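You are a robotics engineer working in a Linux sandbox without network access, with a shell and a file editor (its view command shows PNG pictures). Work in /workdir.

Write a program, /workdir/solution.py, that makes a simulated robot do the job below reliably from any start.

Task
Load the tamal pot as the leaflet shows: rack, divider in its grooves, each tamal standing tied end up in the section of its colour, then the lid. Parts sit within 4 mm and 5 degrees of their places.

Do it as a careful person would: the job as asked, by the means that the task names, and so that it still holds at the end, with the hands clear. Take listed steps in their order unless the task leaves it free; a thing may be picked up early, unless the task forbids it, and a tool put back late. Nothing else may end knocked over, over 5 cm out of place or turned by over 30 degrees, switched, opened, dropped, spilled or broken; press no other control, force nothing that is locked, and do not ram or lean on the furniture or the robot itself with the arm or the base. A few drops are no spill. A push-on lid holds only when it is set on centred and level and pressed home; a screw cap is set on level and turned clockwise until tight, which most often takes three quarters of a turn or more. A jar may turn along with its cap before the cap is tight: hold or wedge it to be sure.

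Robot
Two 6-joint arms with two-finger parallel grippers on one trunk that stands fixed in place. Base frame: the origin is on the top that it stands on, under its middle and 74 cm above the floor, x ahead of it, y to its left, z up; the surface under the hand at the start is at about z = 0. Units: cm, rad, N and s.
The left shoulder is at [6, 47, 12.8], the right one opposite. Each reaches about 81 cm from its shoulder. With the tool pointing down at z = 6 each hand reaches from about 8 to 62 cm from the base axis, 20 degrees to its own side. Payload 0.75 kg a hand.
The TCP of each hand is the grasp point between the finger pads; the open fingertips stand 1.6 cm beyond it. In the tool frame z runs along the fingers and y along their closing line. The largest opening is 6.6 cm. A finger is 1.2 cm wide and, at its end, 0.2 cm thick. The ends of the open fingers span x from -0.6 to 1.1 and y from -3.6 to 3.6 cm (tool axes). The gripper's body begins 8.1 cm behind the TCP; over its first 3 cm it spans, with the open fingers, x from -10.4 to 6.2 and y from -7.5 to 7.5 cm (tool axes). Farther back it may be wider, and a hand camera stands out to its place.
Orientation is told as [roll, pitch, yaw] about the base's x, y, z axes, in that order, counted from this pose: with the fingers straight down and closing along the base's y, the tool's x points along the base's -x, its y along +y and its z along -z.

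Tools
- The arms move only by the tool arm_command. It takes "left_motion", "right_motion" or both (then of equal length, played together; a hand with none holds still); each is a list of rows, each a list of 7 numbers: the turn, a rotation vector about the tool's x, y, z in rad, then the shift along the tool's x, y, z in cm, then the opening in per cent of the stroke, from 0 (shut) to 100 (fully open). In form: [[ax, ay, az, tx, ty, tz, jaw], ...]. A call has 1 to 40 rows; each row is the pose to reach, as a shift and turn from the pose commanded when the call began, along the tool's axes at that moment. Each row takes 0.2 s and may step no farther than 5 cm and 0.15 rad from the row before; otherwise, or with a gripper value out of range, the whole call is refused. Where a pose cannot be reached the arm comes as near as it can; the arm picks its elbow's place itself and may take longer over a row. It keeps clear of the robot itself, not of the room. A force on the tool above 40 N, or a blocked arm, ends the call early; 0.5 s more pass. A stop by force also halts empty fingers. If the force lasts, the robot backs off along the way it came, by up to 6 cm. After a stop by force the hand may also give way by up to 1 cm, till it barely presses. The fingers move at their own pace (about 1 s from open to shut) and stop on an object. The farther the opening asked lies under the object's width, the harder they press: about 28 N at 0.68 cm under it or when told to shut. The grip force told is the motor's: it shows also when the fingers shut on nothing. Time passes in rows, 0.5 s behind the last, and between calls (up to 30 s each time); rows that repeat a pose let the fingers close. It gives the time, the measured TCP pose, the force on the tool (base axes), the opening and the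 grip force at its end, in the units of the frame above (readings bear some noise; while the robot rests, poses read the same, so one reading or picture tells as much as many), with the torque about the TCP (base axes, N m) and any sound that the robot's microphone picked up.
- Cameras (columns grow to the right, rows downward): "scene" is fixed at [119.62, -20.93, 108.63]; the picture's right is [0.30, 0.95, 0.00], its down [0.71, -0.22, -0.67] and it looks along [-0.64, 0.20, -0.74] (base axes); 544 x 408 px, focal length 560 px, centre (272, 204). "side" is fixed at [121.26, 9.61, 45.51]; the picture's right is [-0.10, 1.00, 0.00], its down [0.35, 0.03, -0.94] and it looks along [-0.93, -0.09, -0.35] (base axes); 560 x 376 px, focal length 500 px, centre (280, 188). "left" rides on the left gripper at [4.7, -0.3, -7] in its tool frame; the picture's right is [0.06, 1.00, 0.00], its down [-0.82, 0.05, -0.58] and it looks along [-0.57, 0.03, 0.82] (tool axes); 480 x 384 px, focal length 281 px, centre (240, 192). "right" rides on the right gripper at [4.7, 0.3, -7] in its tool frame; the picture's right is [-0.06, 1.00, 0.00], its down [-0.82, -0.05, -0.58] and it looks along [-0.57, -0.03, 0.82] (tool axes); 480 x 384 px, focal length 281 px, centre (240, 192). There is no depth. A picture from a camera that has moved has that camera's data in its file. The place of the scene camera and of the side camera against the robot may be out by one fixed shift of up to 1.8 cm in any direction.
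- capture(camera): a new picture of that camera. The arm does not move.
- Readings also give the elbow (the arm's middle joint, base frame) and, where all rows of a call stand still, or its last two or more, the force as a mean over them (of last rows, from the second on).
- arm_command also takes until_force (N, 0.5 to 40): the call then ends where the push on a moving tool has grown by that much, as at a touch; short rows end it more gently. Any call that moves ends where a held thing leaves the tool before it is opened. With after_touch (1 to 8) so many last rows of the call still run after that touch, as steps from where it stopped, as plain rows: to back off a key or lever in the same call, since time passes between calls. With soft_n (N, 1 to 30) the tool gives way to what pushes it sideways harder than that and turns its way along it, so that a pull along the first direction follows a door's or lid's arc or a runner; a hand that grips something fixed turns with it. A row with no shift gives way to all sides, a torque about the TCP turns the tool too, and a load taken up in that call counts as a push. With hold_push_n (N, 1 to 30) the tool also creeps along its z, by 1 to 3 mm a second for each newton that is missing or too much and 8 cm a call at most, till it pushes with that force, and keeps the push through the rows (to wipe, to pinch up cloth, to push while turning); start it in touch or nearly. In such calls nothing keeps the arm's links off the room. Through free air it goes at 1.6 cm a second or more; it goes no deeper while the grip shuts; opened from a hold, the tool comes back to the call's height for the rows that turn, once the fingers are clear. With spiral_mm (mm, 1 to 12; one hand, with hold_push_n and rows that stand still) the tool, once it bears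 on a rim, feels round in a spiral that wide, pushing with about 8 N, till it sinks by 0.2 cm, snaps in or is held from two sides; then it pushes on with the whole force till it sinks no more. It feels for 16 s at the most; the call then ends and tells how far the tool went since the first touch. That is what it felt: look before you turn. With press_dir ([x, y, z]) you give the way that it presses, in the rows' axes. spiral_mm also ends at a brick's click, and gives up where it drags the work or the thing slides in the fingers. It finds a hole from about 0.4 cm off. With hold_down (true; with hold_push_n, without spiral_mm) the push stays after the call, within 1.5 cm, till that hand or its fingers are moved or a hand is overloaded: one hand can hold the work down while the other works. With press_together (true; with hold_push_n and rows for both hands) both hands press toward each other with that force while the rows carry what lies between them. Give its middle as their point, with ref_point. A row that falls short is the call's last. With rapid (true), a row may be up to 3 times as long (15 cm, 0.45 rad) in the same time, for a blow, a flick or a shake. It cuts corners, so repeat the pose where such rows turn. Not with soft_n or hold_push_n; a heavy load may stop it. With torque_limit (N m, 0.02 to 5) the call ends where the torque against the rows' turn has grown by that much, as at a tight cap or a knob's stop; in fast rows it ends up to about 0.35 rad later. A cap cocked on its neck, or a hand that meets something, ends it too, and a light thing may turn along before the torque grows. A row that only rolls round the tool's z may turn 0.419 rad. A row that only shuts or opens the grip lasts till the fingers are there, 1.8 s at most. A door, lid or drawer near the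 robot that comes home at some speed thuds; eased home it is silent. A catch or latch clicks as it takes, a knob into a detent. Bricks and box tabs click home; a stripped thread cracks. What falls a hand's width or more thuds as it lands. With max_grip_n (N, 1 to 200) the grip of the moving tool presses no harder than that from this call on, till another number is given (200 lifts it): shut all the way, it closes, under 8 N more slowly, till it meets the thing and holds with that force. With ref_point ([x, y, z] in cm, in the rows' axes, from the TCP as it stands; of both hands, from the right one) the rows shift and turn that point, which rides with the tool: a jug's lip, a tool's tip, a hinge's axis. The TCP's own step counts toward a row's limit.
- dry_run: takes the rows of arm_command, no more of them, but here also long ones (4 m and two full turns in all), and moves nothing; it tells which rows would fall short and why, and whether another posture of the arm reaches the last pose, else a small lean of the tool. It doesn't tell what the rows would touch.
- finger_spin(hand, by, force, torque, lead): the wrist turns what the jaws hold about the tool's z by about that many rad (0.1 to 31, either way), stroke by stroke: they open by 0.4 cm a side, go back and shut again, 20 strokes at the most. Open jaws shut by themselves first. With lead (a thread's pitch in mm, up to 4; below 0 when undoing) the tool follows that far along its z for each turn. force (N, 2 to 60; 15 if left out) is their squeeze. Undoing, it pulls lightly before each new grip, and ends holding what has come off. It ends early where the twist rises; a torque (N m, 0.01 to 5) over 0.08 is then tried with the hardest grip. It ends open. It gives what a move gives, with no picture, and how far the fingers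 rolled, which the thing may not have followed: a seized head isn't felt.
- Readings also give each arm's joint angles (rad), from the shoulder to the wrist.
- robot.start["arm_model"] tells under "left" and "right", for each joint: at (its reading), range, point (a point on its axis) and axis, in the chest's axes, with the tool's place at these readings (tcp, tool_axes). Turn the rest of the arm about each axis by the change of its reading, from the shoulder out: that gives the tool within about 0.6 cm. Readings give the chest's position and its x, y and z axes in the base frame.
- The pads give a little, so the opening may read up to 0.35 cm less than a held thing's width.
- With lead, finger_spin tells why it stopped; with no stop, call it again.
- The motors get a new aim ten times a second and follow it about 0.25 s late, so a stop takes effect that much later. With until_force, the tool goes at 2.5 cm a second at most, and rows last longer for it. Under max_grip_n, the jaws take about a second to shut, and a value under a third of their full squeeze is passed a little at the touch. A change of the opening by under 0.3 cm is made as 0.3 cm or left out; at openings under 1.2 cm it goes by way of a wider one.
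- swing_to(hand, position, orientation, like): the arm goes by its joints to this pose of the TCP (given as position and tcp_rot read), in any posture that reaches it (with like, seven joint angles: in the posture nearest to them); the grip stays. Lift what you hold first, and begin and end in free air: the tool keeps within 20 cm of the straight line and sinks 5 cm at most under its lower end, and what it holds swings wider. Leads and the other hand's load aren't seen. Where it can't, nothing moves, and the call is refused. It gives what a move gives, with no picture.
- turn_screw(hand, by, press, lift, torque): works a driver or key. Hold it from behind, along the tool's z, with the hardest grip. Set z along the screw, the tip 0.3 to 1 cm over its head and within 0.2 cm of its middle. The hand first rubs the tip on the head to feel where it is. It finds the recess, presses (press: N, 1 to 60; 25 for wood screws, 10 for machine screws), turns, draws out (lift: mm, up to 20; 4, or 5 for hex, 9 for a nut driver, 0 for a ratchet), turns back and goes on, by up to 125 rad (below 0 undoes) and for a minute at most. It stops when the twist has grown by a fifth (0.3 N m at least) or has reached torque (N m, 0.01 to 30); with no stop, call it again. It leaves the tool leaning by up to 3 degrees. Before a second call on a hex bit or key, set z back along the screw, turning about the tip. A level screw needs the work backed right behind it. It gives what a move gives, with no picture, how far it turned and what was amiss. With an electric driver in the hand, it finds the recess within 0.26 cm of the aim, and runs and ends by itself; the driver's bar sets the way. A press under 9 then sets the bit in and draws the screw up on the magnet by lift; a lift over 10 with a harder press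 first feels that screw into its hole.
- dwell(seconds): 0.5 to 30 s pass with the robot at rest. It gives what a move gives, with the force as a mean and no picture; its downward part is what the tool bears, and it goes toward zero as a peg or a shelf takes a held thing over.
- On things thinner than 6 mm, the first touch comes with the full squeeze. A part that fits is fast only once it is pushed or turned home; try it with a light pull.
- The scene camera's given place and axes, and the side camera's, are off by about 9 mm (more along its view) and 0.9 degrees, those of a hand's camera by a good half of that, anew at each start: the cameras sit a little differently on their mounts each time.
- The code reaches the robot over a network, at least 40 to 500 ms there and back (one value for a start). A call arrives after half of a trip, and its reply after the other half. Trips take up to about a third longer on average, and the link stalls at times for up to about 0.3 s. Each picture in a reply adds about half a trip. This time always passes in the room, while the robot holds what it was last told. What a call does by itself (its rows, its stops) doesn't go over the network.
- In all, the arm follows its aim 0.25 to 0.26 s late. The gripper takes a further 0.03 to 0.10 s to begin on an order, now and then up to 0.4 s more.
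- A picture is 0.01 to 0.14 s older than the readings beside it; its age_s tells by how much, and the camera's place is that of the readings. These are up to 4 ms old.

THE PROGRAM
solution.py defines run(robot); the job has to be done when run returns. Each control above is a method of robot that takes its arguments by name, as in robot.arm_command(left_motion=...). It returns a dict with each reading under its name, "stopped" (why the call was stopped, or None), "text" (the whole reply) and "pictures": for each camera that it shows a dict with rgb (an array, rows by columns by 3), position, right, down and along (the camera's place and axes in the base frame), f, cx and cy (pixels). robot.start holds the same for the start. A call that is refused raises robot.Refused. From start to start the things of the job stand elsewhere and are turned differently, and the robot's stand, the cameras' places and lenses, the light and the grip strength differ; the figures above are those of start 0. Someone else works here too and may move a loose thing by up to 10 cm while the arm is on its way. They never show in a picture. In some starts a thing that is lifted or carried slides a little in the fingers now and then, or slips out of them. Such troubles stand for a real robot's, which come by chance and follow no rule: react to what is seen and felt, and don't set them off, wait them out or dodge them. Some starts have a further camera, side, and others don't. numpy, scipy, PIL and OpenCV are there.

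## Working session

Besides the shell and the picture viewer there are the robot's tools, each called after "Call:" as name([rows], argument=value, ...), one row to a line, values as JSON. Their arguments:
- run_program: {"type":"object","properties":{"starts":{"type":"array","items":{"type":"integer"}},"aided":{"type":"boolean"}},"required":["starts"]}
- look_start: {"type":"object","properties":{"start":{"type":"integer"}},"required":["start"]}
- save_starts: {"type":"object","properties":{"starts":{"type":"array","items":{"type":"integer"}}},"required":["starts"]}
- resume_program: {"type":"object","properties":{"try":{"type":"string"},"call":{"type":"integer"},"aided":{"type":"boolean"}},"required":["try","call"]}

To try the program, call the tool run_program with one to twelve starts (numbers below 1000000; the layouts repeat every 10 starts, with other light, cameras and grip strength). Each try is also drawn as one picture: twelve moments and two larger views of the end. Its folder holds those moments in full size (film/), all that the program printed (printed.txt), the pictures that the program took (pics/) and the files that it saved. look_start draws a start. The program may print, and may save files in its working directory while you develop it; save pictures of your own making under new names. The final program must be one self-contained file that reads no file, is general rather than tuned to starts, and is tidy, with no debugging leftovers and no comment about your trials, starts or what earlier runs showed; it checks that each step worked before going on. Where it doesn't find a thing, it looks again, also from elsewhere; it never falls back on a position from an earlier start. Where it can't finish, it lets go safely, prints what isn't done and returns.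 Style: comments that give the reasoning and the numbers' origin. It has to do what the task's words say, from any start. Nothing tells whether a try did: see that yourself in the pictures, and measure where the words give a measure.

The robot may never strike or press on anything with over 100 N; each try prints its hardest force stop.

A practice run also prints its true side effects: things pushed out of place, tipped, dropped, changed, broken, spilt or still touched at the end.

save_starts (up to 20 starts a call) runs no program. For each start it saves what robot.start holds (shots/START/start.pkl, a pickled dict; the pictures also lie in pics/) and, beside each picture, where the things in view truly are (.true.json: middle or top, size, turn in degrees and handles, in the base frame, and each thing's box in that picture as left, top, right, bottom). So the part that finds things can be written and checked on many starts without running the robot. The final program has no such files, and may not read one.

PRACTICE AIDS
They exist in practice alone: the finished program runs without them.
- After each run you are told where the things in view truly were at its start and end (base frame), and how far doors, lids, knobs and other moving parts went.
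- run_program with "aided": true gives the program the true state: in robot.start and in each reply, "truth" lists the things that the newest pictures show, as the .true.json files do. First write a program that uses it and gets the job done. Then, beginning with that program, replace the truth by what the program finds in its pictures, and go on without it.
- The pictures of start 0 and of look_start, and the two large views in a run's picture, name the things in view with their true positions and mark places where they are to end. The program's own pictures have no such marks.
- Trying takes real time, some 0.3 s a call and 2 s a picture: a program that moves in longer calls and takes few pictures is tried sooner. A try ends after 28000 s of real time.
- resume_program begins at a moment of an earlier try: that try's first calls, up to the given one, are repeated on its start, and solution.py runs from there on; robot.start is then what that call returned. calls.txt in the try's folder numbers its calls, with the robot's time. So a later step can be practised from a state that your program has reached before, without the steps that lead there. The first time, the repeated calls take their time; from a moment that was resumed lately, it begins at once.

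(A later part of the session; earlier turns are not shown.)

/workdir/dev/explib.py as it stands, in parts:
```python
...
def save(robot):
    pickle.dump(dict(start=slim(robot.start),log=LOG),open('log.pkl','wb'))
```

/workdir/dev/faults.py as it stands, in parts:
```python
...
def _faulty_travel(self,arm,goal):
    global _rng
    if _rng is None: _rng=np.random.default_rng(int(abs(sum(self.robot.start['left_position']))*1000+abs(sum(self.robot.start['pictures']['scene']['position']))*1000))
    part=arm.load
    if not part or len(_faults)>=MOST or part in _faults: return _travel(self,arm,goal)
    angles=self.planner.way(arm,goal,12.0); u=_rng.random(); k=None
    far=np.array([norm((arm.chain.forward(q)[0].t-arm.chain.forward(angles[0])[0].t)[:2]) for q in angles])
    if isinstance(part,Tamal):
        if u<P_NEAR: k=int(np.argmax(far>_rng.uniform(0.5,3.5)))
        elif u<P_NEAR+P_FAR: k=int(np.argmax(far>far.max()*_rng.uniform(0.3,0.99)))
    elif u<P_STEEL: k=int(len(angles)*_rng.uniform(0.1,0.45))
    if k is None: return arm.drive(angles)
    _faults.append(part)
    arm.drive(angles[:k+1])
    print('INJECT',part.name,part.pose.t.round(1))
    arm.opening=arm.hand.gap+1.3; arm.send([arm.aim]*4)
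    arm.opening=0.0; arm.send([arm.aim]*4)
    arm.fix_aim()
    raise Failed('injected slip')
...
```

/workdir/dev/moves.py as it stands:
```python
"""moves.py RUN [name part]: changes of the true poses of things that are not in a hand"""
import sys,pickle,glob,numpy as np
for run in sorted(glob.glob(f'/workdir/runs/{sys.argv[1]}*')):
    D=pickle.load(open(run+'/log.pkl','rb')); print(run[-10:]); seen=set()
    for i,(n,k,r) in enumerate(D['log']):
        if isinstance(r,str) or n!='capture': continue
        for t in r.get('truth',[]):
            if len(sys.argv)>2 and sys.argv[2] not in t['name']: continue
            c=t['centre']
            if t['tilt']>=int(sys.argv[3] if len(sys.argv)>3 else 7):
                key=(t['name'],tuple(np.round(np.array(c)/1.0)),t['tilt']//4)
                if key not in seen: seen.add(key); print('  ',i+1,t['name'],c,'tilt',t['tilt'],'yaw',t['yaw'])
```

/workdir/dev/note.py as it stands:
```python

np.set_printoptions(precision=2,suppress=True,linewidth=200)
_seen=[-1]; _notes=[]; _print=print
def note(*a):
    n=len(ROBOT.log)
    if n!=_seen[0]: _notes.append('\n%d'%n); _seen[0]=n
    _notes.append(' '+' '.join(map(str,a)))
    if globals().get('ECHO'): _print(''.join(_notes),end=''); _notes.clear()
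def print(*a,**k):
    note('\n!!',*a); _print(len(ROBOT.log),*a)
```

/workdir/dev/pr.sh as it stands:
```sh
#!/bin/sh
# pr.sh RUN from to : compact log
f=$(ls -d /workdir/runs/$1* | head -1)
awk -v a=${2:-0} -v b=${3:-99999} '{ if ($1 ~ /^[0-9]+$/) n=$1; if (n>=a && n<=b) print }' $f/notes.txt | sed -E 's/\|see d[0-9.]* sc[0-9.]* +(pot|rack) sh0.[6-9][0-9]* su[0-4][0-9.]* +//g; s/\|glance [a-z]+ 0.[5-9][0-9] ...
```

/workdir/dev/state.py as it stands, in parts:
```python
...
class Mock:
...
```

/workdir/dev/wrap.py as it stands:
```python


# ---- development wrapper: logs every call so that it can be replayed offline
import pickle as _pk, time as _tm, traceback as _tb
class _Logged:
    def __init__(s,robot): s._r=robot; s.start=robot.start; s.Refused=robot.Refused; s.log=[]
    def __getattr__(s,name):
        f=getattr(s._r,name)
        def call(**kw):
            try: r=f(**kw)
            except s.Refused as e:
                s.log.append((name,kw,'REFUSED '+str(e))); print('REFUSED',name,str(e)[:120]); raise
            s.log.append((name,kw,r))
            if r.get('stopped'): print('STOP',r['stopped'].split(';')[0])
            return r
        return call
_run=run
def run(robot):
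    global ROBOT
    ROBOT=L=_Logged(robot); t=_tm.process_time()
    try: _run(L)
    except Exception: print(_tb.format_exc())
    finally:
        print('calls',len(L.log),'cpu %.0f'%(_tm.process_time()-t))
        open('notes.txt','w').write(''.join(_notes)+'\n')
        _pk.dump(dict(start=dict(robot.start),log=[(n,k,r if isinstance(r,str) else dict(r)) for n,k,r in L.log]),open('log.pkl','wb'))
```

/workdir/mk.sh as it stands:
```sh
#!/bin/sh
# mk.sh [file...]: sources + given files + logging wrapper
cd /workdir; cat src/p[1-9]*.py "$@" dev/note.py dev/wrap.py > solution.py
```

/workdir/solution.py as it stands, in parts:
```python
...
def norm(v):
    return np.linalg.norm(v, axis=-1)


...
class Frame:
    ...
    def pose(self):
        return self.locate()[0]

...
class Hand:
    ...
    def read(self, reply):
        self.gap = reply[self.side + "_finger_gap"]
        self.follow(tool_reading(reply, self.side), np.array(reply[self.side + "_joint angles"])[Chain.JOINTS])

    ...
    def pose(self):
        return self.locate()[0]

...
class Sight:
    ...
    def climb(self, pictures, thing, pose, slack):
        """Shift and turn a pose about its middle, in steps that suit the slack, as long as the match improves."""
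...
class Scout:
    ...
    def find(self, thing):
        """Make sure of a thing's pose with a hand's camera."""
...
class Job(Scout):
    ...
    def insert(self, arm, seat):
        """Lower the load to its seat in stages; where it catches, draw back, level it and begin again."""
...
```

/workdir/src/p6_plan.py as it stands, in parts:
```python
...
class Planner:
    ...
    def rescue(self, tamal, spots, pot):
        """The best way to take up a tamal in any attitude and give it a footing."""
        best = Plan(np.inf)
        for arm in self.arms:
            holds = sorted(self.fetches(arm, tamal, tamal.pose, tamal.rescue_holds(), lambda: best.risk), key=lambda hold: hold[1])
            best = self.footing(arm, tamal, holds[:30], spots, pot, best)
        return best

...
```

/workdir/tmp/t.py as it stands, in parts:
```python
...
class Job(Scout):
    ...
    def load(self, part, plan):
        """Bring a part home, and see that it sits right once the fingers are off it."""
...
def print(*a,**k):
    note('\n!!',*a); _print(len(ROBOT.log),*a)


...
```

```bash
cd /workdir && sed -i 's/holds\[:30\], spots/holds[:60], spots/' src/p6_plan.py && ./mk.sh dev/faults.py && cp solution.py tmp/t.py && export OPENBLAS_NUM_THREADS=1 && (time python3 dev/replay.py 031_start24 tmp/t.py 188 > tmp/o24.txt 2>&1) 2>&1 | grep real & 
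cd /workdir && sleep 2 && export OPENBLAS_NUM_THREADS=1 && python3 tmp/replay21.py 031_start21 tmp/t.py 216 > tmp/o21.txt 2>&1; wait; grep -a 'RESCUE\|hunt\|anew' tmp/o24.txt tmp/o21.txt | sed 's/|see.*|hunt/|hunt/' | cut -c1-200; python3 - <<'EOF'
import pickle,numpy as np
for run,calls in (('031_start24',(186,195)),('031_start21',(224,)),('031_start20',(184,))):
    L=pickle.load(open(f'/workdir/runs/{run}/log.pkl','rb'))['log']
    for c in calls:
        n,k,r=L[c-1]
        print(run,c,n,[(x['centre'],x['tilt'],x['yaw']) for x in r.get('truth',[]) if x['name']=='green tamal' and x['tilt']>10])
EOF
```

```text
real	1m27.141s
tmp/o24.txt:!! Beginning anew: injected slip.148 Beginning anew: injected slip.
tmp/o24.txt:158 |hunt green tamal sc0.59 [24.3  11.29  3.56] axis [ 0.98 -0.17 -0.12]
tmp/o24.txt:!! Beginning anew: no arm can take the green tamal.187 Beginning anew: no arm can take the green tamal.
tmp/o21.txt:!! Beginning anew: injected slip.128 Beginning anew: injected slip.
tmp/o21.txt:138 |hunt green tamal sc0.64 [24.7  16.68  2.87] axis [ 0.85 -0.52 -0.09] 
tmp/o21.txt:== RESCUE green tamal risk 36.6 left lean 120 at 4.7 tool [ 0.25 -0.41 -0.88] end [47.15  4.69  2.7 ] 90.0 [ 0.35 -0.35 -0.87] 
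tmp/o21.txt:!! Beginning anew: the right arm was left short of its aim.138 Beginning anew: the right arm was left short of its aim.
tmp/o21.txt:== RESCUE green tamal risk 36.6 left lean 120 at 4.7 tool [ 0.25 -0.41 -0.88] end [47.15  4.69  2.7 ] 90.0 [ 0.35 -0.35 -0.87]
tmp/o21.txt:!! Beginning anew: the right arm was left short of its aim.140 Beginning anew: the right arm was left short of its aim.
031_start24 186 capture [([28.8, 9.8, 2.8], 91, -102.0)]
031_start24 195 arm_command [([28.8, 9.8, 2.8], 91, -102.0)]
031_start21 224 capture [([29.2, 14.0, 2.5], 91, 58.0)]
031_start20 184 capture [([27.3, 4.1, 5.6], 91, -82.0)]
```

```bash
cd /workdir && python3 - <<'EOF'
from PIL import Image
fs=['185_left','191_left','205_left','225_left','231_left','239_left']
W=Image.new('RGB',(3*420,2*336))
for i,f in enumerate(fs): W.paste(Image.open(f'runs/030_start41/pics/{f}.png').resize((420,336)),(i%3*420,i//3*336))
W.save('tmp/m.png')
EOF
```

```text
(no output)
```

View /workdir/tmp/m.png

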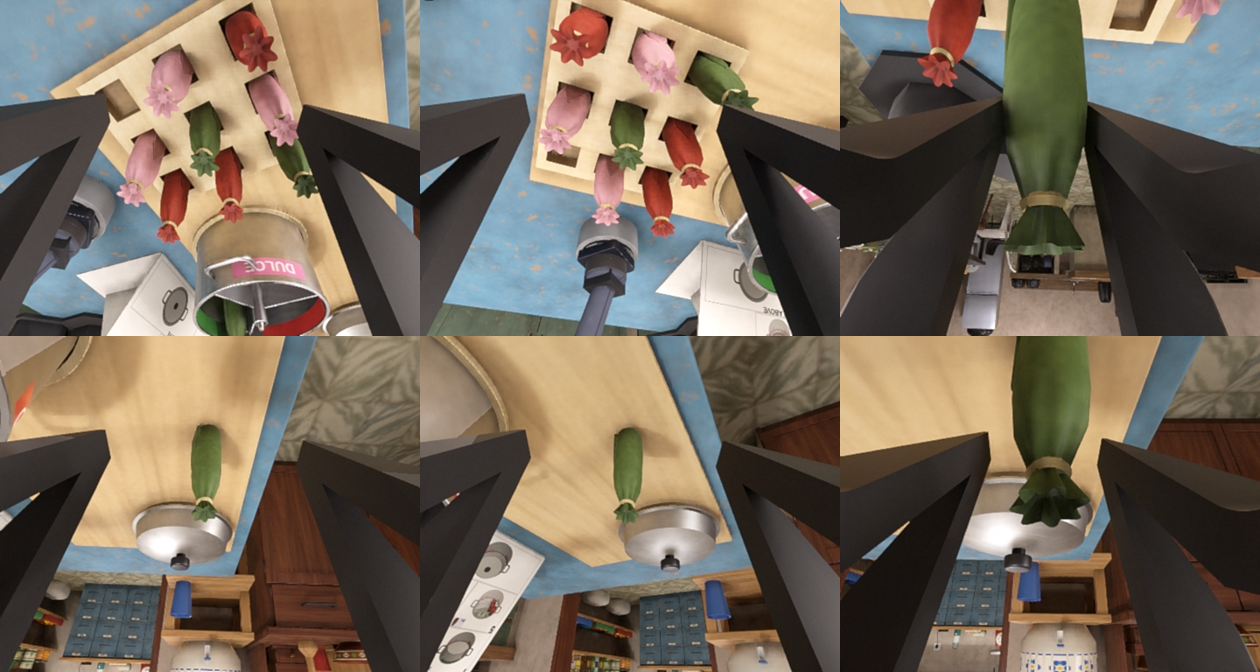

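```bash
cd /workdir && sed -i 's/^P_NEAR,P_FAR,P_STEEL,MOST=.*/P_NEAR,P_FAR,P_STEEL,MOST=0.2,0.0,0.5,4/; s/_rng.uniform(0.5,3.5)/_rng.uniform(0.3,2.5)/' dev/faults.py && ./mk.sh dev/faults.py && python3 -c "import ast,sys; ast.parse(open('solution.py').read())"
```

```text
(no output)
```

Call:
run_program(starts=[2,4,5,7,8,9], aided=true)

```text
start 2: the program ran to its end; ended at 954 s after 507 calls; force stops 0; side effects: ts pink0 was dropped, not set down; ts red1 was dropped, not set down; ts lid was dropped, not set down; picture: runs/032_start2/film.png
truly, at the start (base frame, cm): steaming rack middle [42.8, -18.0, 7.5], turned 135.0 degrees; pot divider middle [50.2, 3.2, 5.8], turned -165.0 degrees; green tamal middle [13.4, 19.1, 6.4], turned 135.0 degrees; green tamal middle [22.6, 19.8, 6.4], turned 135.0 degrees; green tamal middle [4.2, 18.4, 6.4], turned 135.0 degrees; red tamal middle [14.1, 28.3, 6.4], turned 135.0 degrees; red tamal middle [12.7, 9.9, 6.4], turned 135.0 degrees; red tamal middle [17.7, 14.8, 6.4], turned 135.0 degrees; pink tamal middle [18.4, 24.0, 6.4], turned 135.0 degrees; pink tamal middle [9.2, 23.3, 6.4], turned 135.0 degrees; pink tamal middle [8.5, 14.1, 6.4], turned 135.0 degrees; domed lid middle [62.8, -16.8, 5.0], turned 135.0 degrees; tamal pot middle [28.0, -1.1, 7.0], turned 135.0 degrees; tamal work board middle [36.4, -0.4, 1.5], turned 135.0 degrees; leaflet middle [22.0, -28.2, 14.4], turned 119.0 degrees
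truly, at the end (base frame, cm): steaming rack middle [28.0, -1.1, 7.9], turned 136.0 degrees; pot divider middle [26.0, -0.5, 8.8], turned -105.0 degrees; green tamal middle [22.5, -2.1, 9.4], turned -135.0 degrees; green tamal middle [27.4, -6.8, 9.4], turned -133.0 degrees; green tamal middle [25.3, -3.8, 9.4], turned 50.0 degrees; red tamal middle [31.9, -2.2, 9.4], turned 165.0 degrees; red tamal middle [33.6, 1.1, 9.4], turned 170.0 degrees; red tamal middle [31.7, -5.8, 9.4], turned 165.0 degrees; pink tamal middle [30.2, 3.9, 9.4], turned -56.0 degrees; pink tamal middle [27.1, 2.7, 9.4], turned -75.0 degrees; pink tamal middle [23.7, 2.2, 9.4], turned 110.0 degrees; domed lid middle [28.1, -1.0, 15.6], turned 141.0 degrees; leaflet middle [20.7, -28.3, 14.2], turned 119.0 degrees; tamal pot middle [28.0, -1.1, 7.0], turned 135.0 degrees; tamal work board middle [36.4, -0.4, 1.5], turned 135.0 degrees
75 STOP stopped in row 6 (left hand): the held thing left the tool
76 Beginning anew: the left arm was stopped in row 6 (left hand): the held thing left the tool.
90 INJECT divider [49.2  4.2  9.6]
93 Beginning anew: injected slip.
283 INJECT red tamal [15.4  9.1 15.7]
286 Beginning anew: injected slip.
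336 INJECT pink tamal [20.3 21.8 15.9]
339 Beginning anew: injected slip.
388 STOP stopped in row 10 (left hand): the held thing left the tool
389 Beginning anew: the left arm was stopped in row 10 (left hand): the held thing left the tool.
469 INJECT lid [ 62.6 -16.9  14.1]
472 Beginning anew: injected slip.
507 The pot is loaded and closed.
507 calls 507 cpu 159

start 4: the program ran to its end; ended at 1094 s after 507 calls; force stops 0; side effects: ts green1 was dropped, not set down; ts pink2 was dropped, not set down; ts lid was dropped, not set down; picture: runs/032_start4/film.png
truly, at the start (base frame, cm): steaming rack middle [42.8, -18.0, 7.5], turned 135.0 degrees; pot divider middle [50.2, 3.2, 5.8], turned -165.0 degrees; green tamal middle [13.4, 19.1, 6.4], turned 135.0 degrees; green tamal middle [22.6, 19.8, 6.4], turned 135.0 degrees; green tamal middle [4.2, 18.4, 6.4], turned 135.0 degrees; red tamal middle [14.1, 28.3, 6.4], turned 135.0 degrees; red tamal middle [12.7, 9.9, 6.4], turned 135.0 degrees; red tamal middle [17.7, 14.8, 6.4], turned 135.0 degrees; pink tamal middle [18.4, 24.0, 6.4], turned 135.0 degrees; pink tamal middle [9.2, 23.3, 6.4], turned 135.0 degrees; pink tamal middle [8.5, 14.1, 6.4], turned 135.0 degrees; domed lid middle [62.8, -16.8, 5.0], turned 135.0 degrees; tamal pot middle [27.9, -1.1, 7.0], turned 135.0 degrees; tamal work board middle [36.4, -0.4, 1.5], turned 135.0 degrees; leaflet middle [24.4, -30.6, 13.3], turned 132.0 degrees
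truly, at the end (base frame, cm): steaming rack middle [27.9, -1.2, 7.9], turned 135.0 degrees; pot divider middle [25.8, -0.6, 8.8], turned -105.0 degrees; green tamal middle [22.2, -2.1, 9.4], turned 70.0 degrees; green tamal middle [26.9, -7.1, 9.4], turned -117.0 degrees; green tamal middle [25.0, -4.0, 9.4], turned 45.0 degrees; red tamal middle [31.6, -2.2, 9.4], turned 165.0 degrees; red tamal middle [33.3, 0.7, 9.4], turned 166.0 degrees; red tamal middle [31.3, -5.8, 9.4], turned 167.0 degrees; pink tamal middle [23.4, 2.4, 9.4], turned -75.0 degrees; pink tamal middle [27.0, 2.4, 9.4], turned 105.0 degrees; pink tamal middle [30.1, 4.0, 9.4], turned -77.0 degrees; domed lid middle [27.9, -1.2, 15.6], turned 136.0 degrees; leaflet middle [24.4, -30.6, 13.3], turned 132.0 degrees; tamal pot middle [27.9, -1.2, 7.0], turned 135.0 degrees; tamal work board middle [36.4, -0.4, 1.5], turned 135.0 degrees
110 INJECT green tamal [23.2 16.9 19.7]
113 Beginning anew: injected slip.
187 INJECT green tamal [14.1 17.9 12.4]
190 Beginning anew: injected slip.
203 Beginning anew: no arm can take the green tamal.
297 INJECT pink tamal [10.8 14.2 15.7]
300 Beginning anew: injected slip.
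469 INJECT lid [ 58.9 -13.4  15.6]
472 Beginning anew: injected slip.
507 The pot is loaded and closed.
507 calls 507 cpu 154

start 5: the program ran to its end; ended at 1387 s after 649 calls; force stops 0; side effects: none; picture: runs/032_start5/film.png
truly, at the start (base frame, cm): steaming rack middle [42.8, -18.0, 7.5], turned 135.0 degrees; pot divider middle [50.2, 3.2, 5.8], turned -165.0 degrees; green tamal middle [13.4, 19.1, 6.4], turned 135.0 degrees; green tamal middle [22.6, 19.8, 6.4], turned 135.0 degrees; green tamal middle [4.2, 18.4, 6.4], turned 135.0 degrees; red tamal middle [14.1, 28.3, 6.4], turned 135.0 degrees; red tamal middle [12.7, 9.9, 6.4], turned 135.0 degrees; red tamal middle [17.7, 14.8, 6.4], turned 135.0 degrees; pink tamal middle [18.4, 24.0, 6.4], turned 135.0 degrees; pink tamal middle [9.2, 23.3, 6.4], turned 135.0 degrees; pink tamal middle [8.5, 14.1, 6.4], turned 135.0 degrees; domed lid middle [62.8, -16.8, 5.0], turned 135.0 degrees; tamal pot middle [27.9, -1.1, 7.0], turned 135.0 degrees; tamal work board middle [36.4, -0.4, 1.5], turned 135.0 degrees; leaflet middle [21.4, -27.7, 13.3], turned 140.0 degrees
truly, at the end (base frame, cm): steaming rack middle [27.9, -1.1, 7.9], turned 136.0 degrees; pot divider middle [25.9, -0.5, 8.8], turned -105.0 degrees; green tamal middle [22.2, -1.9, 9.4], turned 48.0 degrees; green tamal middle [27.0, -6.6, 9.4], turned -135.0 degrees; green tamal middle [25.1, -4.0, 9.4], turned 45.0 degrees; red tamal middle [31.7, -2.0, 9.4], turned 168.0 degrees; red tamal middle [33.4, 0.8, 9.4], turned 166.0 degrees; red tamal middle [31.6, -5.6, 9.4], turned 166.0 degrees; pink tamal middle [29.8, 3.9, 9.4], turned -75.0 degrees; pink tamal middle [23.3, 2.3, 9.4], turned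 105.0 degrees; pink tamal middle [26.8, 2.5, 9.4], turned 106.0 degrees; domed lid middle [27.9, -1.0, 15.6], turned 134.0 degrees; leaflet middle [21.4, -27.7, 13.3], turned 140.0 degrees; tamal pot middle [27.9, -1.1, 7.0], turned 135.0 degrees; tamal work board middle [36.4, -0.4, 1.5], turned 135.0 degrees
20 Beginning anew: the right hand's camera doesn't show the pot and its fingers as it should.
54 INJECT rack [ 41.7 -16.2  17.9]
57 Beginning anew: injected slip.
206 INJECT green tamal [14.9 16.9 12.8]
209 Beginning anew: injected slip.
222 Beginning anew: no arm can take the green tamal.
395 STOP stopped in row 5 (left hand): the held thing left the tool
396 Beginning anew: the left arm was stopped in row 5 (left hand): the held thing left the tool.
421 STOP stopped in row 8 (right hand): the held thing left the tool
422 Beginning anew: the right arm was stopped in row 8 (right hand): the held thing left the tool.
445 STOP stopped in row 11 (right hand): the held thing left the tool
446 Beginning anew: the right arm was stopped in row 11 (right hand): the held thing left the tool.
461 Beginning anew: the green tamal is no longer where it was.
475 Beginning anew: the green tamal is no longer where it was.
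489 Beginning anew: the green tamal is no longer where it was.
503 Beginning anew: the green tamal is no longer where it was.
559 STOP stopped in row 11 (right hand): the held thing left the tool
560 Beginning anew: the right arm was stopped in row 11 (right hand): the held thing left the tool.
649 The pot is loaded and closed.
649 calls 649 cpu 250

start 7: the program ran to its end; ended at 1044 s after 502 calls; force stops 0; side effects: ts pink1 was dropped, not set down; ts divider was dropped, not set down; ts rack was dropped, not set down; picture: runs/032_start7/film.png
truly, at the start (base frame, cm): steaming rack middle [42.8, -18.0, 7.5], turned 135.0 degrees; pot divider middle [50.2, 3.2, 5.8], turned -165.0 degrees; green tamal middle [13.4, 19.1, 6.4], turned 135.0 degrees; green tamal middle [22.6, 19.8, 6.4], turned 135.0 degrees; green tamal middle [4.2, 18.4, 6.4], turned 135.0 degrees; red tamal middle [14.1, 28.3, 6.4], turned 135.0 degrees; red tamal middle [12.7, 9.9, 6.4], turned 135.0 degrees; red tamal middle [17.7, 14.8, 6.4], turned 135.0 degrees; pink tamal middle [18.4, 24.0, 6.4], turned 135.0 degrees; pink tamal middle [9.2, 23.3, 6.4], turned 135.0 degrees; pink tamal middle [8.5, 14.1, 6.4], turned 135.0 degrees; domed lid middle [62.8, -16.8, 5.0], turned 135.0 degrees; tamal work board middle [36.4, -0.4, 1.5], turned 135.0 degrees; tamal pot middle [27.9, -1.1, 7.0], turned 135.0 degrees; leaflet middle [17.0, -26.7, 13.3], turned 130.0 degrees
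truly, at the end (base frame, cm): steaming rack middle [27.8, -1.2, 7.9], turned 135.0 degrees; pot divider middle [25.8, -0.7, 8.8], turned -105.0 degrees; green tamal middle [22.2, -2.0, 9.4], turned 45.0 degrees; green tamal middle [27.1, -7.0, 9.4], turned -138.0 degrees; green tamal middle [25.2, -4.1, 9.4], turned 44.0 degrees; red tamal middle [31.7, -2.0, 9.4], turned 164.0 degrees; red tamal middle [33.5, 1.0, 9.4], turned 160.0 degrees; red tamal middle [31.7, -5.6, 9.4], turned 165.0 degrees; pink tamal middle [29.9, 4.0, 9.4], turned -63.0 degrees; pink tamal middle [5.7, 29.4, 2.8], turned -128.0 degrees; pink tamal middle [8.5, 14.1, 6.4], turned 135.0 degrees; domed lid middle [62.8, -16.8, 5.0], turned 135.0 degrees; leaflet middle [17.0, -26.7, 13.3], turned 130.0 degrees; tamal pot middle [27.9, -1.2, 7.0], turned 135.0 degrees; tamal work board middle [36.4, -0.4, 1.5], turned 135.0 degrees
35 INJECT rack [ 42.4 -17.4  13. ]
38 Beginning anew: injected slip.
84 INJECT divider [47.9  4.3 17.6]
87 Beginning anew: injected slip.
153 STOP stopped in row 6 (left hand): the held thing left the tool
154 Beginning anew: the left arm was stopped in row 6 (left hand): the held thing left the tool.
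297 STOP stopped in row 9 (left hand): the held thing left the tool
298 Beginning anew: the left arm was stopped in row 9 (left hand): the held thing left the tool.
343 INJECT pink tamal [19.4 22.2 12.7]
346 Beginning anew: injected slip.
399 INJECT pink tamal [ 9.5 23.1 12.5]
402 Beginning anew: injected slip.
420 Beginning anew: the left arm was left short of its aim.
434 Beginning anew: the left arm was left short of its aim.
440 Beginning anew: the left arm was left short of its aim.
446 Beginning anew: the left arm was left short of its aim.
452 Beginning anew: the left arm was left short of its aim.
458 Beginning anew: the left arm was left short of its aim.
464 Beginning anew: the left arm was left short of its aim.
470 Beginning anew: the left arm was left short of its aim.
476 Beginning anew: the left arm was left short of its aim.
482 Beginning anew: the left arm was left short of its aim.
488 Beginning anew: the left arm was left short of its aim.
494 Beginning anew: the left arm was left short of its aim.
500 Beginning anew: the left arm was left short of its aim.
502 Not in place: pink tamal, pink tamal, lid.
502 calls 502 cpu 181

start 8: the program ran to its end; ended at 937 s after 447 calls; force stops 0; side effects: none; picture: runs/032_start8/film.png
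truly, at the start (base frame, cm): steaming rack middle [42.8, -18.0, 7.5], turned 135.0 degrees; pot divider middle [50.2, 3.2, 5.8], turned -165.0 degrees; green tamal middle [13.4, 19.1, 6.4], turned 135.0 degrees; green tamal middle [22.6, 19.8, 6.4], turned 135.0 degrees; green tamal middle [4.2, 18.4, 6.4], turned 135.0 degrees; red tamal middle [14.1, 28.3, 6.4], turned 135.0 degrees; red tamal middle [12.7, 9.9, 6.4], turned 135.0 degrees; red tamal middle [17.7, 14.8, 6.4], turned 135.0 degrees; pink tamal middle [18.4, 24.0, 6.4], turned 135.0 degrees; pink tamal middle [9.2, 23.3, 6.4], turned 135.0 degrees; pink tamal middle [8.5, 14.1, 6.4], turned 135.0 degrees; domed lid middle [62.8, -16.8, 5.0], turned 135.0 degrees; tamal pot middle [27.9, -1.1, 7.0], turned 135.0 degrees; tamal work board middle [36.4, -0.4, 1.5], turned 135.0 degrees; leaflet middle [14.6, -24.8, 13.3], turned 147.0 degrees
truly, at the end (base frame, cm): steaming rack middle [27.8, -1.2, 7.9], turned 135.0 degrees; pot divider middle [25.8, -0.5, 8.8], turned -105.0 degrees; green tamal middle [22.3, -2.0, 9.4], turned 45.0 degrees; green tamal middle [26.9, -6.8, 9.4], turned 47.0 degrees; green tamal middle [25.2, -4.1, 9.4], turned -135.0 degrees; red tamal middle [31.8, -2.2, 9.4], turned 164.0 degrees; red tamal middle [33.4, 0.9, 9.4], turned 165.0 degrees; red tamal middle [31.6, -5.9, 9.4], turned 166.0 degrees; pink tamal middle [29.9, 4.0, 9.4], turned -74.0 degrees; pink tamal middle [26.9, 2.4, 9.4], turned -77.0 degrees; pink tamal middle [23.5, 2.2, 9.4], turned 104.0 degrees; domed lid middle [27.8, -1.2, 15.6], turned 134.0 degrees; leaflet middle [14.6, -24.8, 13.3], turned 147.0 degrees; tamal pot middle [27.9, -1.2, 7.0], turned 135.0 degrees; tamal work board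 middle [36.4, -0.4, 1.5], turned 135.0 degrees
28 Beginning anew: the rack is no longer where it was.
121 INJECT green tamal [23.  17.9 19.7]
124 Beginning anew: injected slip.
147 STOP stopped in row 10 (left hand): the held thing left the tool
148 Beginning anew: the left arm was stopped in row 10 (left hand): the held thing left the tool.
412 INJECT lid [ 61.9 -16.9  15.7]
415 Beginning anew: injected slip.
447 The pot is loaded and closed.
447 calls 447 cpu 125

start 9: the program ran to its end; ended at 1092 s after 443 calls; force stops 0; side effects: none; picture: runs/032_start9/film.png
truly, at the start (base frame, cm): steaming rack middle [42.8, -18.0, 7.5], turned 135.0 degrees; pot divider middle [50.2, 3.2, 5.8], turned -165.0 degrees; green tamal middle [13.4, 19.1, 6.4], turned 135.0 degrees; green tamal middle [22.6, 19.8, 6.4], turned 135.0 degrees; green tamal middle [4.2, 18.4, 6.4], turned 135.0 degrees; red tamal middle [14.1, 28.3, 6.4], turned 135.0 degrees; red tamal middle [12.7, 9.9, 6.4], turned 135.0 degrees; red tamal middle [17.7, 14.8, 6.4], turned 135.0 degrees; pink tamal middle [18.4, 24.0, 6.4], turned 135.0 degrees; pink tamal middle [9.2, 23.3, 6.4], turned 135.0 degrees; pink tamal middle [8.5, 14.1, 6.4], turned 135.0 degrees; domed lid middle [62.8, -16.8, 5.0], turned 135.0 degrees; tamal pot middle [27.9, -1.1, 7.0], turned 135.0 degrees; tamal work board middle [36.4, -0.4, 1.5], turned 135.0 degrees; leaflet middle [18.8, -20.7, 13.3], turned 137.0 degrees
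truly, at the end (base frame, cm): steaming rack middle [27.9, -1.1, 7.9], turned 134.0 degrees; pot divider middle [25.9, -0.5, 8.8], turned -105.0 degrees; green tamal middle [22.2, -1.9, 9.4], turned 55.0 degrees; green tamal middle [27.1, -6.8, 9.4], turned -134.0 degrees; green tamal middle [25.1, -4.0, 9.4], turned 45.0 degrees; red tamal middle [31.6, -2.0, 9.4], turned 165.0 degrees; red tamal middle [33.4, 1.0, 9.4], turned 166.0 degrees; red tamal middle [31.4, -5.6, 9.4], turned 167.0 degrees; pink tamal middle [30.0, 4.2, 9.4], turned -82.0 degrees; pink tamal middle [26.9, 2.6, 9.4], turned -76.0 degrees; pink tamal middle [23.5, 2.5, 9.4], turned 106.0 degrees; domed lid middle [27.9, -1.0, 15.6], turned 136.0 degrees; leaflet middle [18.8, -20.7, 13.3], turned 137.0 degrees; tamal pot middle [27.9, -1.1, 7.0], turned 135.0 degrees; tamal work board middle [36.4, -0.4, 1.5], turned 135.0 degrees
164 INJECT green tamal [14.  17.2 12.5]
167 Beginning anew: injected slip.
282 STOP stopped in row 8 (left hand): the held thing left the tool
283 Beginning anew: the left arm was stopped in row 8 (left hand): the held thing left the tool.
354 STOP stopped in row 7 (left hand): the held thing left the tool
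355 Beginning anew: the left arm was stopped in row 7 (left hand): the held thing left the tool.
376 STOP stopped in row 9 (left hand): the held thing left the tool
377 Beginning anew: the left arm was stopped in row 9 (left hand): the held thing left the tool.
443 The pot is loaded and closed.
443 calls 443 cpu 132
```

```bash
cd /workdir; W=220 dev/pr.sh 032_start7 402 436 | grep -v '^TROUBLE'; python3 - <<'EOF'
import pickle,numpy as np
L=pickle.load(open('runs/032_start7/log.pkl','rb'))['log']
for i in range(414,421):
    n,k,r=L[i]
    print(i+1,n,r if isinstance(r,str) else (r.get('left_position'),r.get('left_tcp_rot'),r.get('left_joint angles'),r['text'][:330].replace('\n',' ') if n=='arm_command' and 'reach' in r['text'] else ''))
EOF
```

```text
!! injected slip.
404 |glance leaflet 0.73
406 |see d0.31 sc0.71 sh0.85 su0.5 
408 |see d0.26 sc0.69 sh0.85 su0.6 
410 |see d0.25 sc0.59 sh0.80 su0.4 |see d0.13 sc0.00 pot NO
412 |see d0.27 sc0.71 sh0.81 su0.8 |see d0.15 sc0.00 pot NO |hunt pink tamal sc0.69 [ 9.46 27.26 4.93] axis [-0.73 0.55 -0.42] 
== RESCUE pink tamal risk 9.9 left lean 75 at 4.4 tool [ 0.65 -0.18 -0.74] end [45.25 -6.46 1.2 ] 0.0 [-0.25 -0.93 -0.26]
416 |see d0.59 sc0.71 sh0.85 su2.1 
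!! the left arm was left short of its aim.
422 |glance leaflet 0.73
424 |see d0.33 sc0.72 sh0.81 su0.3 |see d0.14 sc0.00 pot NO
426 |see d0.29 sc0.73 sh0.87 su0.6 
428 |see d0.27 sc0.72 sh0.92 su0.6 |see d0.13 sc0.00 pot NO
430 |see d0.31 sc0.27 sh0.00 su0.0 REJ |see d0.42 sc0.00 pot NO |hunt pink tamal sc0.67 [ 9.63 27.03 4.52] axis [-0.74 0.56 -0.38] 
== RESCUE pink tamal risk 10.7 left lean 75 at 4.4 tool [ 0.32 -0.56 -0.77] end [45.25 -6.46 1.2 ] 0.0 [-0.25 -0.93 -0.26]
!! the left arm was left short of its aim.
== RESCUE pink tamal risk 10.7 left lean 75 at 4.4 tool [ 0.32 -0.56 -0.77] end [45.25 -6.46 1.2 ] 0.0 [-0.25 -0.93 -0.26]
415 arm_command ([4.49, 29.24, 8.01], [-0.272, 0.667, 2.506], [2.332, -0.243, 0.0, 2.553, -0.616, 1.311, -1.04], '')
416 capture (None, None, None, '')
417 arm_command ([4.91, 29.1, 8.27], [-0.264, 0.667, 2.508], [2.314, -0.264, 0.0, 2.56, -0.627, 1.307, -1.058], '')
418 arm_command ([5.06, 29.21, 8.17], [-0.281, 0.675, 2.492], [2.318, -0.255, 0.0, 2.564, -0.632, 1.312, -1.056], '')
419 arm_command ([5.38, 29.72, 5.7], [-0.281, 0.675, 2.492], [2.325, -0.19, 0.0, 2.62, -0.653, 1.216, -0.976], 't: 884.7 left_position: [5.38, 29.72, 5.7] left_tcp_rot: [-0.281, 0.675, 2.492] left_force: [0.5, -1.5, 1.0] left_ft_torque: [0.05, -0.01, -0.02] left_finger_gap: 4.99 left_gripper_force: 0.0 left_joint angles: [2.325, -0.19, 0.0, 2.62, -0.653, 1.216, -0.976] left_elbow: [5.89, 46.89, 43.4] left hand out of reach, approached as ')
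420 swing_to ([5.72, 30.1, 6.77], [-0.304, 0.677, 2.478], [2.325, -0.234, 0.0, 2.615, -0.637, 1.271, -1.018], '')
421 arm_command ([5.68, 30.16, 11.67], [-0.307, 0.672, 2.471], [2.327, -0.382, 0.0, 2.527, -0.607, 1.461, -1.164], '')
```

```bash
cd /workdir && W=210 dev/pr.sh 032_start5 384 565 | grep -v '^TROUBLE' | grep -v 'glance' | sed 's/|see.*|hunt/|hunt/' | grep -E 'hunt|==|!!|gap|NO|REJ' | grep -vE '(pot|red tamal|pink tamal) NO' | head -60; python3 dev/moves.py 032_start5 green 10 | head
```

```text
385 |gap 3.03
387 |gap 3.02 |swing sc0.45 tilt 76 |load sc0.52 ang14 [0.14 0. 0.04] sh0.30 su2.2 REJ
!! STOP stopped in row 5 (left hand): the held thing left the tool
!! the left arm was stopped in row 5 (left hand): the held thing left the tool.
410 |hunt green tamal sc0.61 [45.04 -9.51 2.42] axis [-0.66 -0.75 0.08] 
== RESCUE green tamal risk 11.3 right lean 60 at 8.0 tool [ 0.28 0.32 -0.9 ] end [ 42.29 -16.16 1.2 ] 0.0 [-0.43 0.75 -0.5 ]
420 |gap 2.49
!! STOP stopped in row 8 (right hand): the held thing left the tool
!! the right arm was stopped in row 8 (right hand): the held thing left the tool.
433 |hunt green tamal sc0.72 [ 44.59 -10.22 2.49] axis [-0.64 -0.77 -0.03] 
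== RESCUE green tamal risk 33.2 right lean 75 at 8.1 tool [ 0.17 0.23 -0.96] end [46.72 -2.2 2.7 ] 90.0 [ 0. 0.26 -0.97]
444 |gap 2.39
!! STOP stopped in row 11 (right hand): the held thing left the tool
!! the right arm was stopped in row 11 (right hand): the held thing left the tool.
457 |hunt green tamal sc0.48 [ 40.17 -14.92 1.55] axis [-0.01 -0.01 1. ] 
== green tamal risk 6.5 right yaw 50 lean 0 seat 0 [ 40.1 -14.96 1.55]
461 |see d0.38 sc0.37 sh0.22 su3.7 REJ 
!! the green tamal is no longer where it was.
471 |hunt green tamal sc0.51 [ 40.2 -14.91 1.4 ] axis [0. 0. 1.] 
== green tamal risk 6.5 right yaw 50 lean 0 seat 0 [ 40.2 -14.91 1.4 ]
475 |see d0.38 sc0.38 sh0.22 su3.2 REJ 
!! the green tamal is no longer where it was.
485 |hunt green tamal sc0.48 [ 40.37 -15.03 1.35] axis [-0.03 0.03 1. ] 
== green tamal risk 6.5 right yaw 50 lean 0 seat 0 [ 40.17 -14.84 1.34]
489 |see d0.40 sc0.49 sh0.17 su1.9 REJ 
!! the green tamal is no longer where it was.
499 |hunt green tamal sc0.50 [ 40.1 -14.87 1.15] axis [0.02 0.01 1. ] 
== green tamal risk 6.5 right yaw 50 lean 0 seat 0 [ 40.2 -14.83 1.15]
503 |see d0.40 sc0.41 sh0.20 su3.1 REJ 
!! the green tamal is no longer where it was.
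513 |hunt green tamal sc0.50 [ 39.87 -15.05 7.91] axis [ 0.07 0.04 -1. ] 
== RESCUE green tamal risk 33.8 right lean 135 at 2.3 tool [-0.43 0.55 -0.72] end [ 45.41 -12.13 2.7 ] 90.0 [ 0.18 0.68 -0.71]
521 |gap 3.32
523 |gap 3.31 |swing sc0.51 tilt 177 |load sc0.49 ang1 [-0.42 -0.02 0.43] sh0.56 su1.6 
526 |swing sc0.39 tilt 79 |load sc0.43 ang1 [-0.43 0. 0.7 ] sh0.34 su0.5 REJ
535 |swing sc0.47 tilt 94 |load sc0.47 ang4 [-0.93 -0. 0.77] sh0.24 su1.2 REJ |down [-0.18 0.02 0.14] 0.3258670024587038
547 |hunt green tamal sc0.75 [47.38 -5.43 2.62] axis [-0.29 -0.96 -0.02] 
== RESCUE green tamal risk 10.2 right lean 45 at 6.2 tool [ 0.21 0.69 -0.7 ] end [ 42.29 -16.16 1.2 ] 0.0 [-0.35 0.61 -0.71]
558 |gap 3.22
!! STOP stopped in row 11 (right hand): the held thing left the tool
!! the right arm was stopped in row 11 (right hand): the held thing left the tool.
032_start5
   211 green tamal [13.1, 23.7, 4.4] tilt 91 yaw -156.0
   387 green tamal [13.3, 23.8, 15.6] tilt 69 yaw -143.0
   399 green tamal [41.2, -13.8, 2.8] tilt 91 yaw -41.0
   425 green tamal [40.7, -14.6, 2.8] tilt 91 yaw -41.0
   526 green tamal [45.3, -10.1, 14.7] tilt 89 yaw 162.0
   530 green tamal [45.6, -10.1, 5.5] tilt 87 yaw 162.0
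   535 green tamal [45.4, -10.6, 3.0] tilt 89 yaw 163.0
   538 green tamal [45.4, -10.6, 2.5] tilt 91 yaw 163.0
```

```bash
cd /workdir && export OPENBLAS_NUM_THREADS=1 && SC=0.85 python3 dev/replay.py 032_start5 451 453 455 457 461 475 > tmp/o5.txt 2>&1; tail -n 2 tmp/o5.txt | cut -c1-200; python3 - <<'EOF'
import pickle,numpy as np
L=pickle.load(open('runs/032_start5/log.pkl','rb'))['log']
for c in (443,445,457,461,513,521,523):
    n,k,r=L[c-1]
    print(c,n,[(x['centre'],x['tilt'],x['yaw'],x['foot_top_z']) for x in r.get('truth',[]) if x['name']=='green tamal' and x['centre'][0]>35])
EOF
```

```text
TROUBLE 
!! Beginning anew: the green tamal is no longer where it was.475 Beginning anew: the green tamal is no longer where it was.
443 arm_command [([40.7, -14.6, 2.8], 91, -41.0, [0.5, 5.1])]
445 arm_command [([39.8, -15.1, 6.4], 2, 43.0, [1.2, 11.7])]
457 capture [([39.6, -15.2, 6.4], 0, 42.0, [1.2, 11.6])]
461 capture [([39.6, -15.2, 6.4], 0, 42.0, [1.2, 11.6])]
513 capture [([39.6, -15.2, 6.4], 0, 42.0, [1.2, 11.6])]
521 arm_command [([39.6, -15.2, 6.4], 0, 42.0, [1.2, 11.6])]
523 capture [([39.5, -15.3, 17.4], 0, 42.0, [12.2, 22.6])]
```

View /workdir/tmp/m.png

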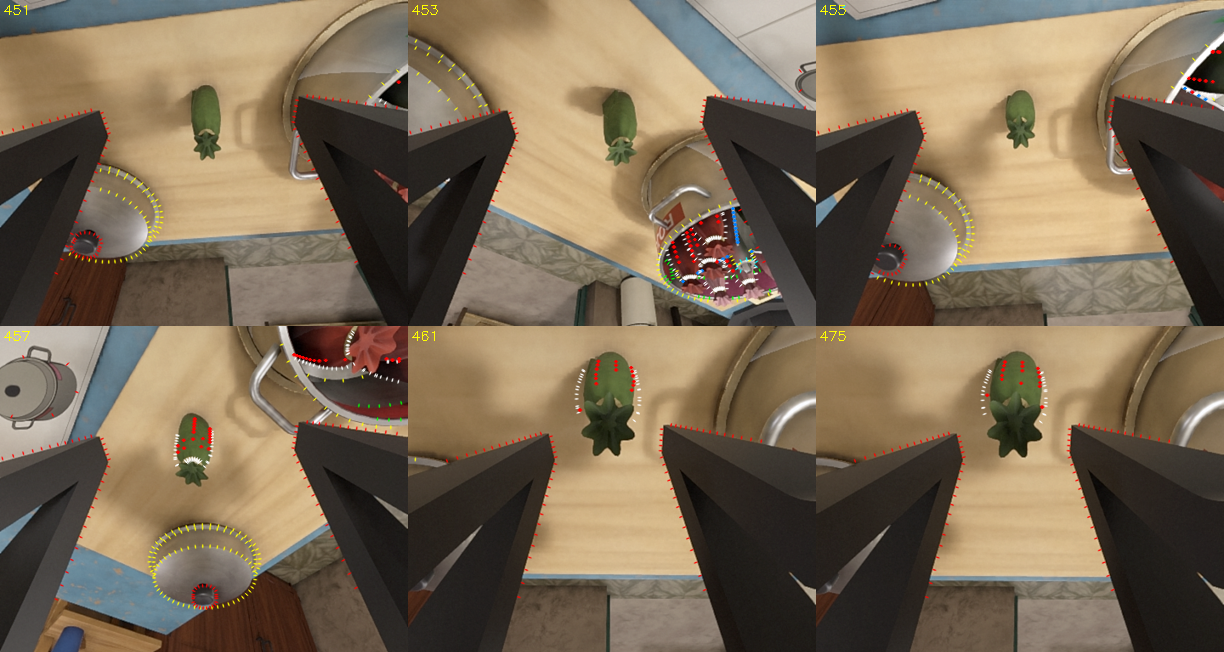

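```bash
cd /workdir && python3 - <<'EOF'
import pickle,numpy as np
D=pickle.load(open('runs/032_start7/log.pkl','rb')); L=D['log']
for i in (418,432):
    t=L[i][2]['text']; print(L[i][2]['left_joint angles'],t[t.find('left hand out'):][:400])
print(D['start']['arm_model']['left']['range'])
EOF
cat > tmp/yawtest.py <<'EOF'
import sys,pickle,glob,numpy as np
run=glob.glob(f'/workdir/runs/{sys.argv[1]}*')[0]
D=pickle.load(open(run+'/log.pkl','rb'))
sys.path.insert(0,'/workdir/dev'); from state import End,Refused,Mock
G={}; src=run+'/solution.py'; exec(compile(open(src).read().split('# ---- development wrapper')[0],src,'exec'),G)
Pose,turn_z,UP=G['Pose'],G['turn_z'],G['UP']
oh=G['Scout'].hunt
def h(s,pictures,part,place):
    r=oh(s,pictures,part,place)
    if r and 'tamal' in part.name and part.pose.tilt<1:
        p=part.pose; T=[t for t in D['log'][len(M.log)-1][2].get('truth',[]) if t['name']==part.name and np.linalg.norm((t['centre']-p.t)[:2])<2]
        out=[s.sight.climb(pictures,part,Pose(turn_z(p.yaw+by),p.t),1)[0] for by in (0,45,90,135)]
        print(sys.argv[1],len(M.log),part.name,'true-yaw',[round((t['yaw']-p.yaw)%180) for t in T],np.round(out,2),flush=True)
    return r
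G['Scout'].hunt=h
G['_print']=lambda *a,**k:None
M=G['ROBOT']=Mock(D,int(sys.argv[2]),lambda:None)
try: G['run'](M)
except End: pass
EOF
export OPENBLAS_NUM_THREADS=1; (python3 tmp/yawtest.py 032_start5 640; python3 tmp/yawtest.py 032_start9 400) > tmp/y1.txt 2>&1 & (python3 tmp/yawtest.py 032_start2 420;  python3 tmp/yawtest.py 032_start4 420) > tmp/y2.txt 2>&1; wait; cat tmp/y1.txt tmp/y2.txt
```

```text
[2.325, -0.19, 0.0, 2.62, -0.653, 1.216, -0.976] left hand out of reach, approached as far as the arm can: row 4 (row 4: the arm would meet the robot's body; short by 0.6 cm and 0.0 rad)
right_position: [32.72, -18.96, 18.34]
right_tcp_rot: [-0.058, -0.518, 0.843]
right_force: [0.6, 1.8, -0.1]
right_ft_torque: [-0.04, 0.03, 0.01]
right_finger_gap: 6.59
right_gripper_force: 0.1
right_joint angles: [0.838, -0.201, 0.0, 2.032, -0.077, 0.794, 0.047]
[2.258, -0.867, 0.0, 2.777, -0.6, 1.189, -1.089] left hand out of reach, approached as far as the arm can: row 17 (row 17: the arm would meet the robot's body; short by 0.9 cm and 0.07 rad)
right_position: [32.59, -18.99, 18.59]
right_tcp_rot: [-0.047, -0.52, 0.84]
right_force: [-0.8, 0.5, -1.4]
right_ft_torque: [0.03, -0.03, -0.04]
right_finger_gap: 6.59
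right_gripper_force: 0.0
right_joint angles: [0.836, -0.208, 0.0, 2.032, -0.065, 0.799, 0.0
[[-3.05433, 3.05433], [-1.81514, 1.22173], [0.0, 0.0], [0.03491, 3.10669], [-3.05433, 3.05433], [-1.8326, 2.19911], [-3.05433, 3.05433]]
032_start5 457 green tamal true-yaw [82] [0.45 0.47 0.63 0.48]
032_start5 471 green tamal true-yaw [82] [0.46 0.45 0.6  0.49]
032_start5 485 green tamal true-yaw [82] [0.44 0.48 0.61 0.47]
032_start5 499 green tamal true-yaw [82] [0.46 0.48 0.64 0.49]
032_start5 571 green tamal true-yaw [180] [0.66 0.61 0.59 0.61]
032_start9 177 green tamal true-yaw [10] [0.64 0.57 0.48 0.51]
032_start9 293 pink tamal true-yaw [179] [0.53 0.56 0.51 0.49]
032_start9 365 pink tamal true-yaw [0] [0.54 0.56 0.5  0.46]
032_start9 387 pink tamal true-yaw [0] [0.58 0.59 0.52 0.49]
032_start2 296 red tamal true-yaw [4] [0.66 0.57 0.5  0.56]
032_start2 349 pink tamal true-yaw [18] [0.65 0.67 0.58 0.58]
032_start2 399 pink tamal true-yaw [4] [0.62 0.6  0.55 0.54]
032_start4 123 green tamal true-yaw [12] [0.59 0.54 0.47 0.46]
032_start4 310 pink tamal true-yaw [179] [0.64 0.62 0.57 0.54]
```

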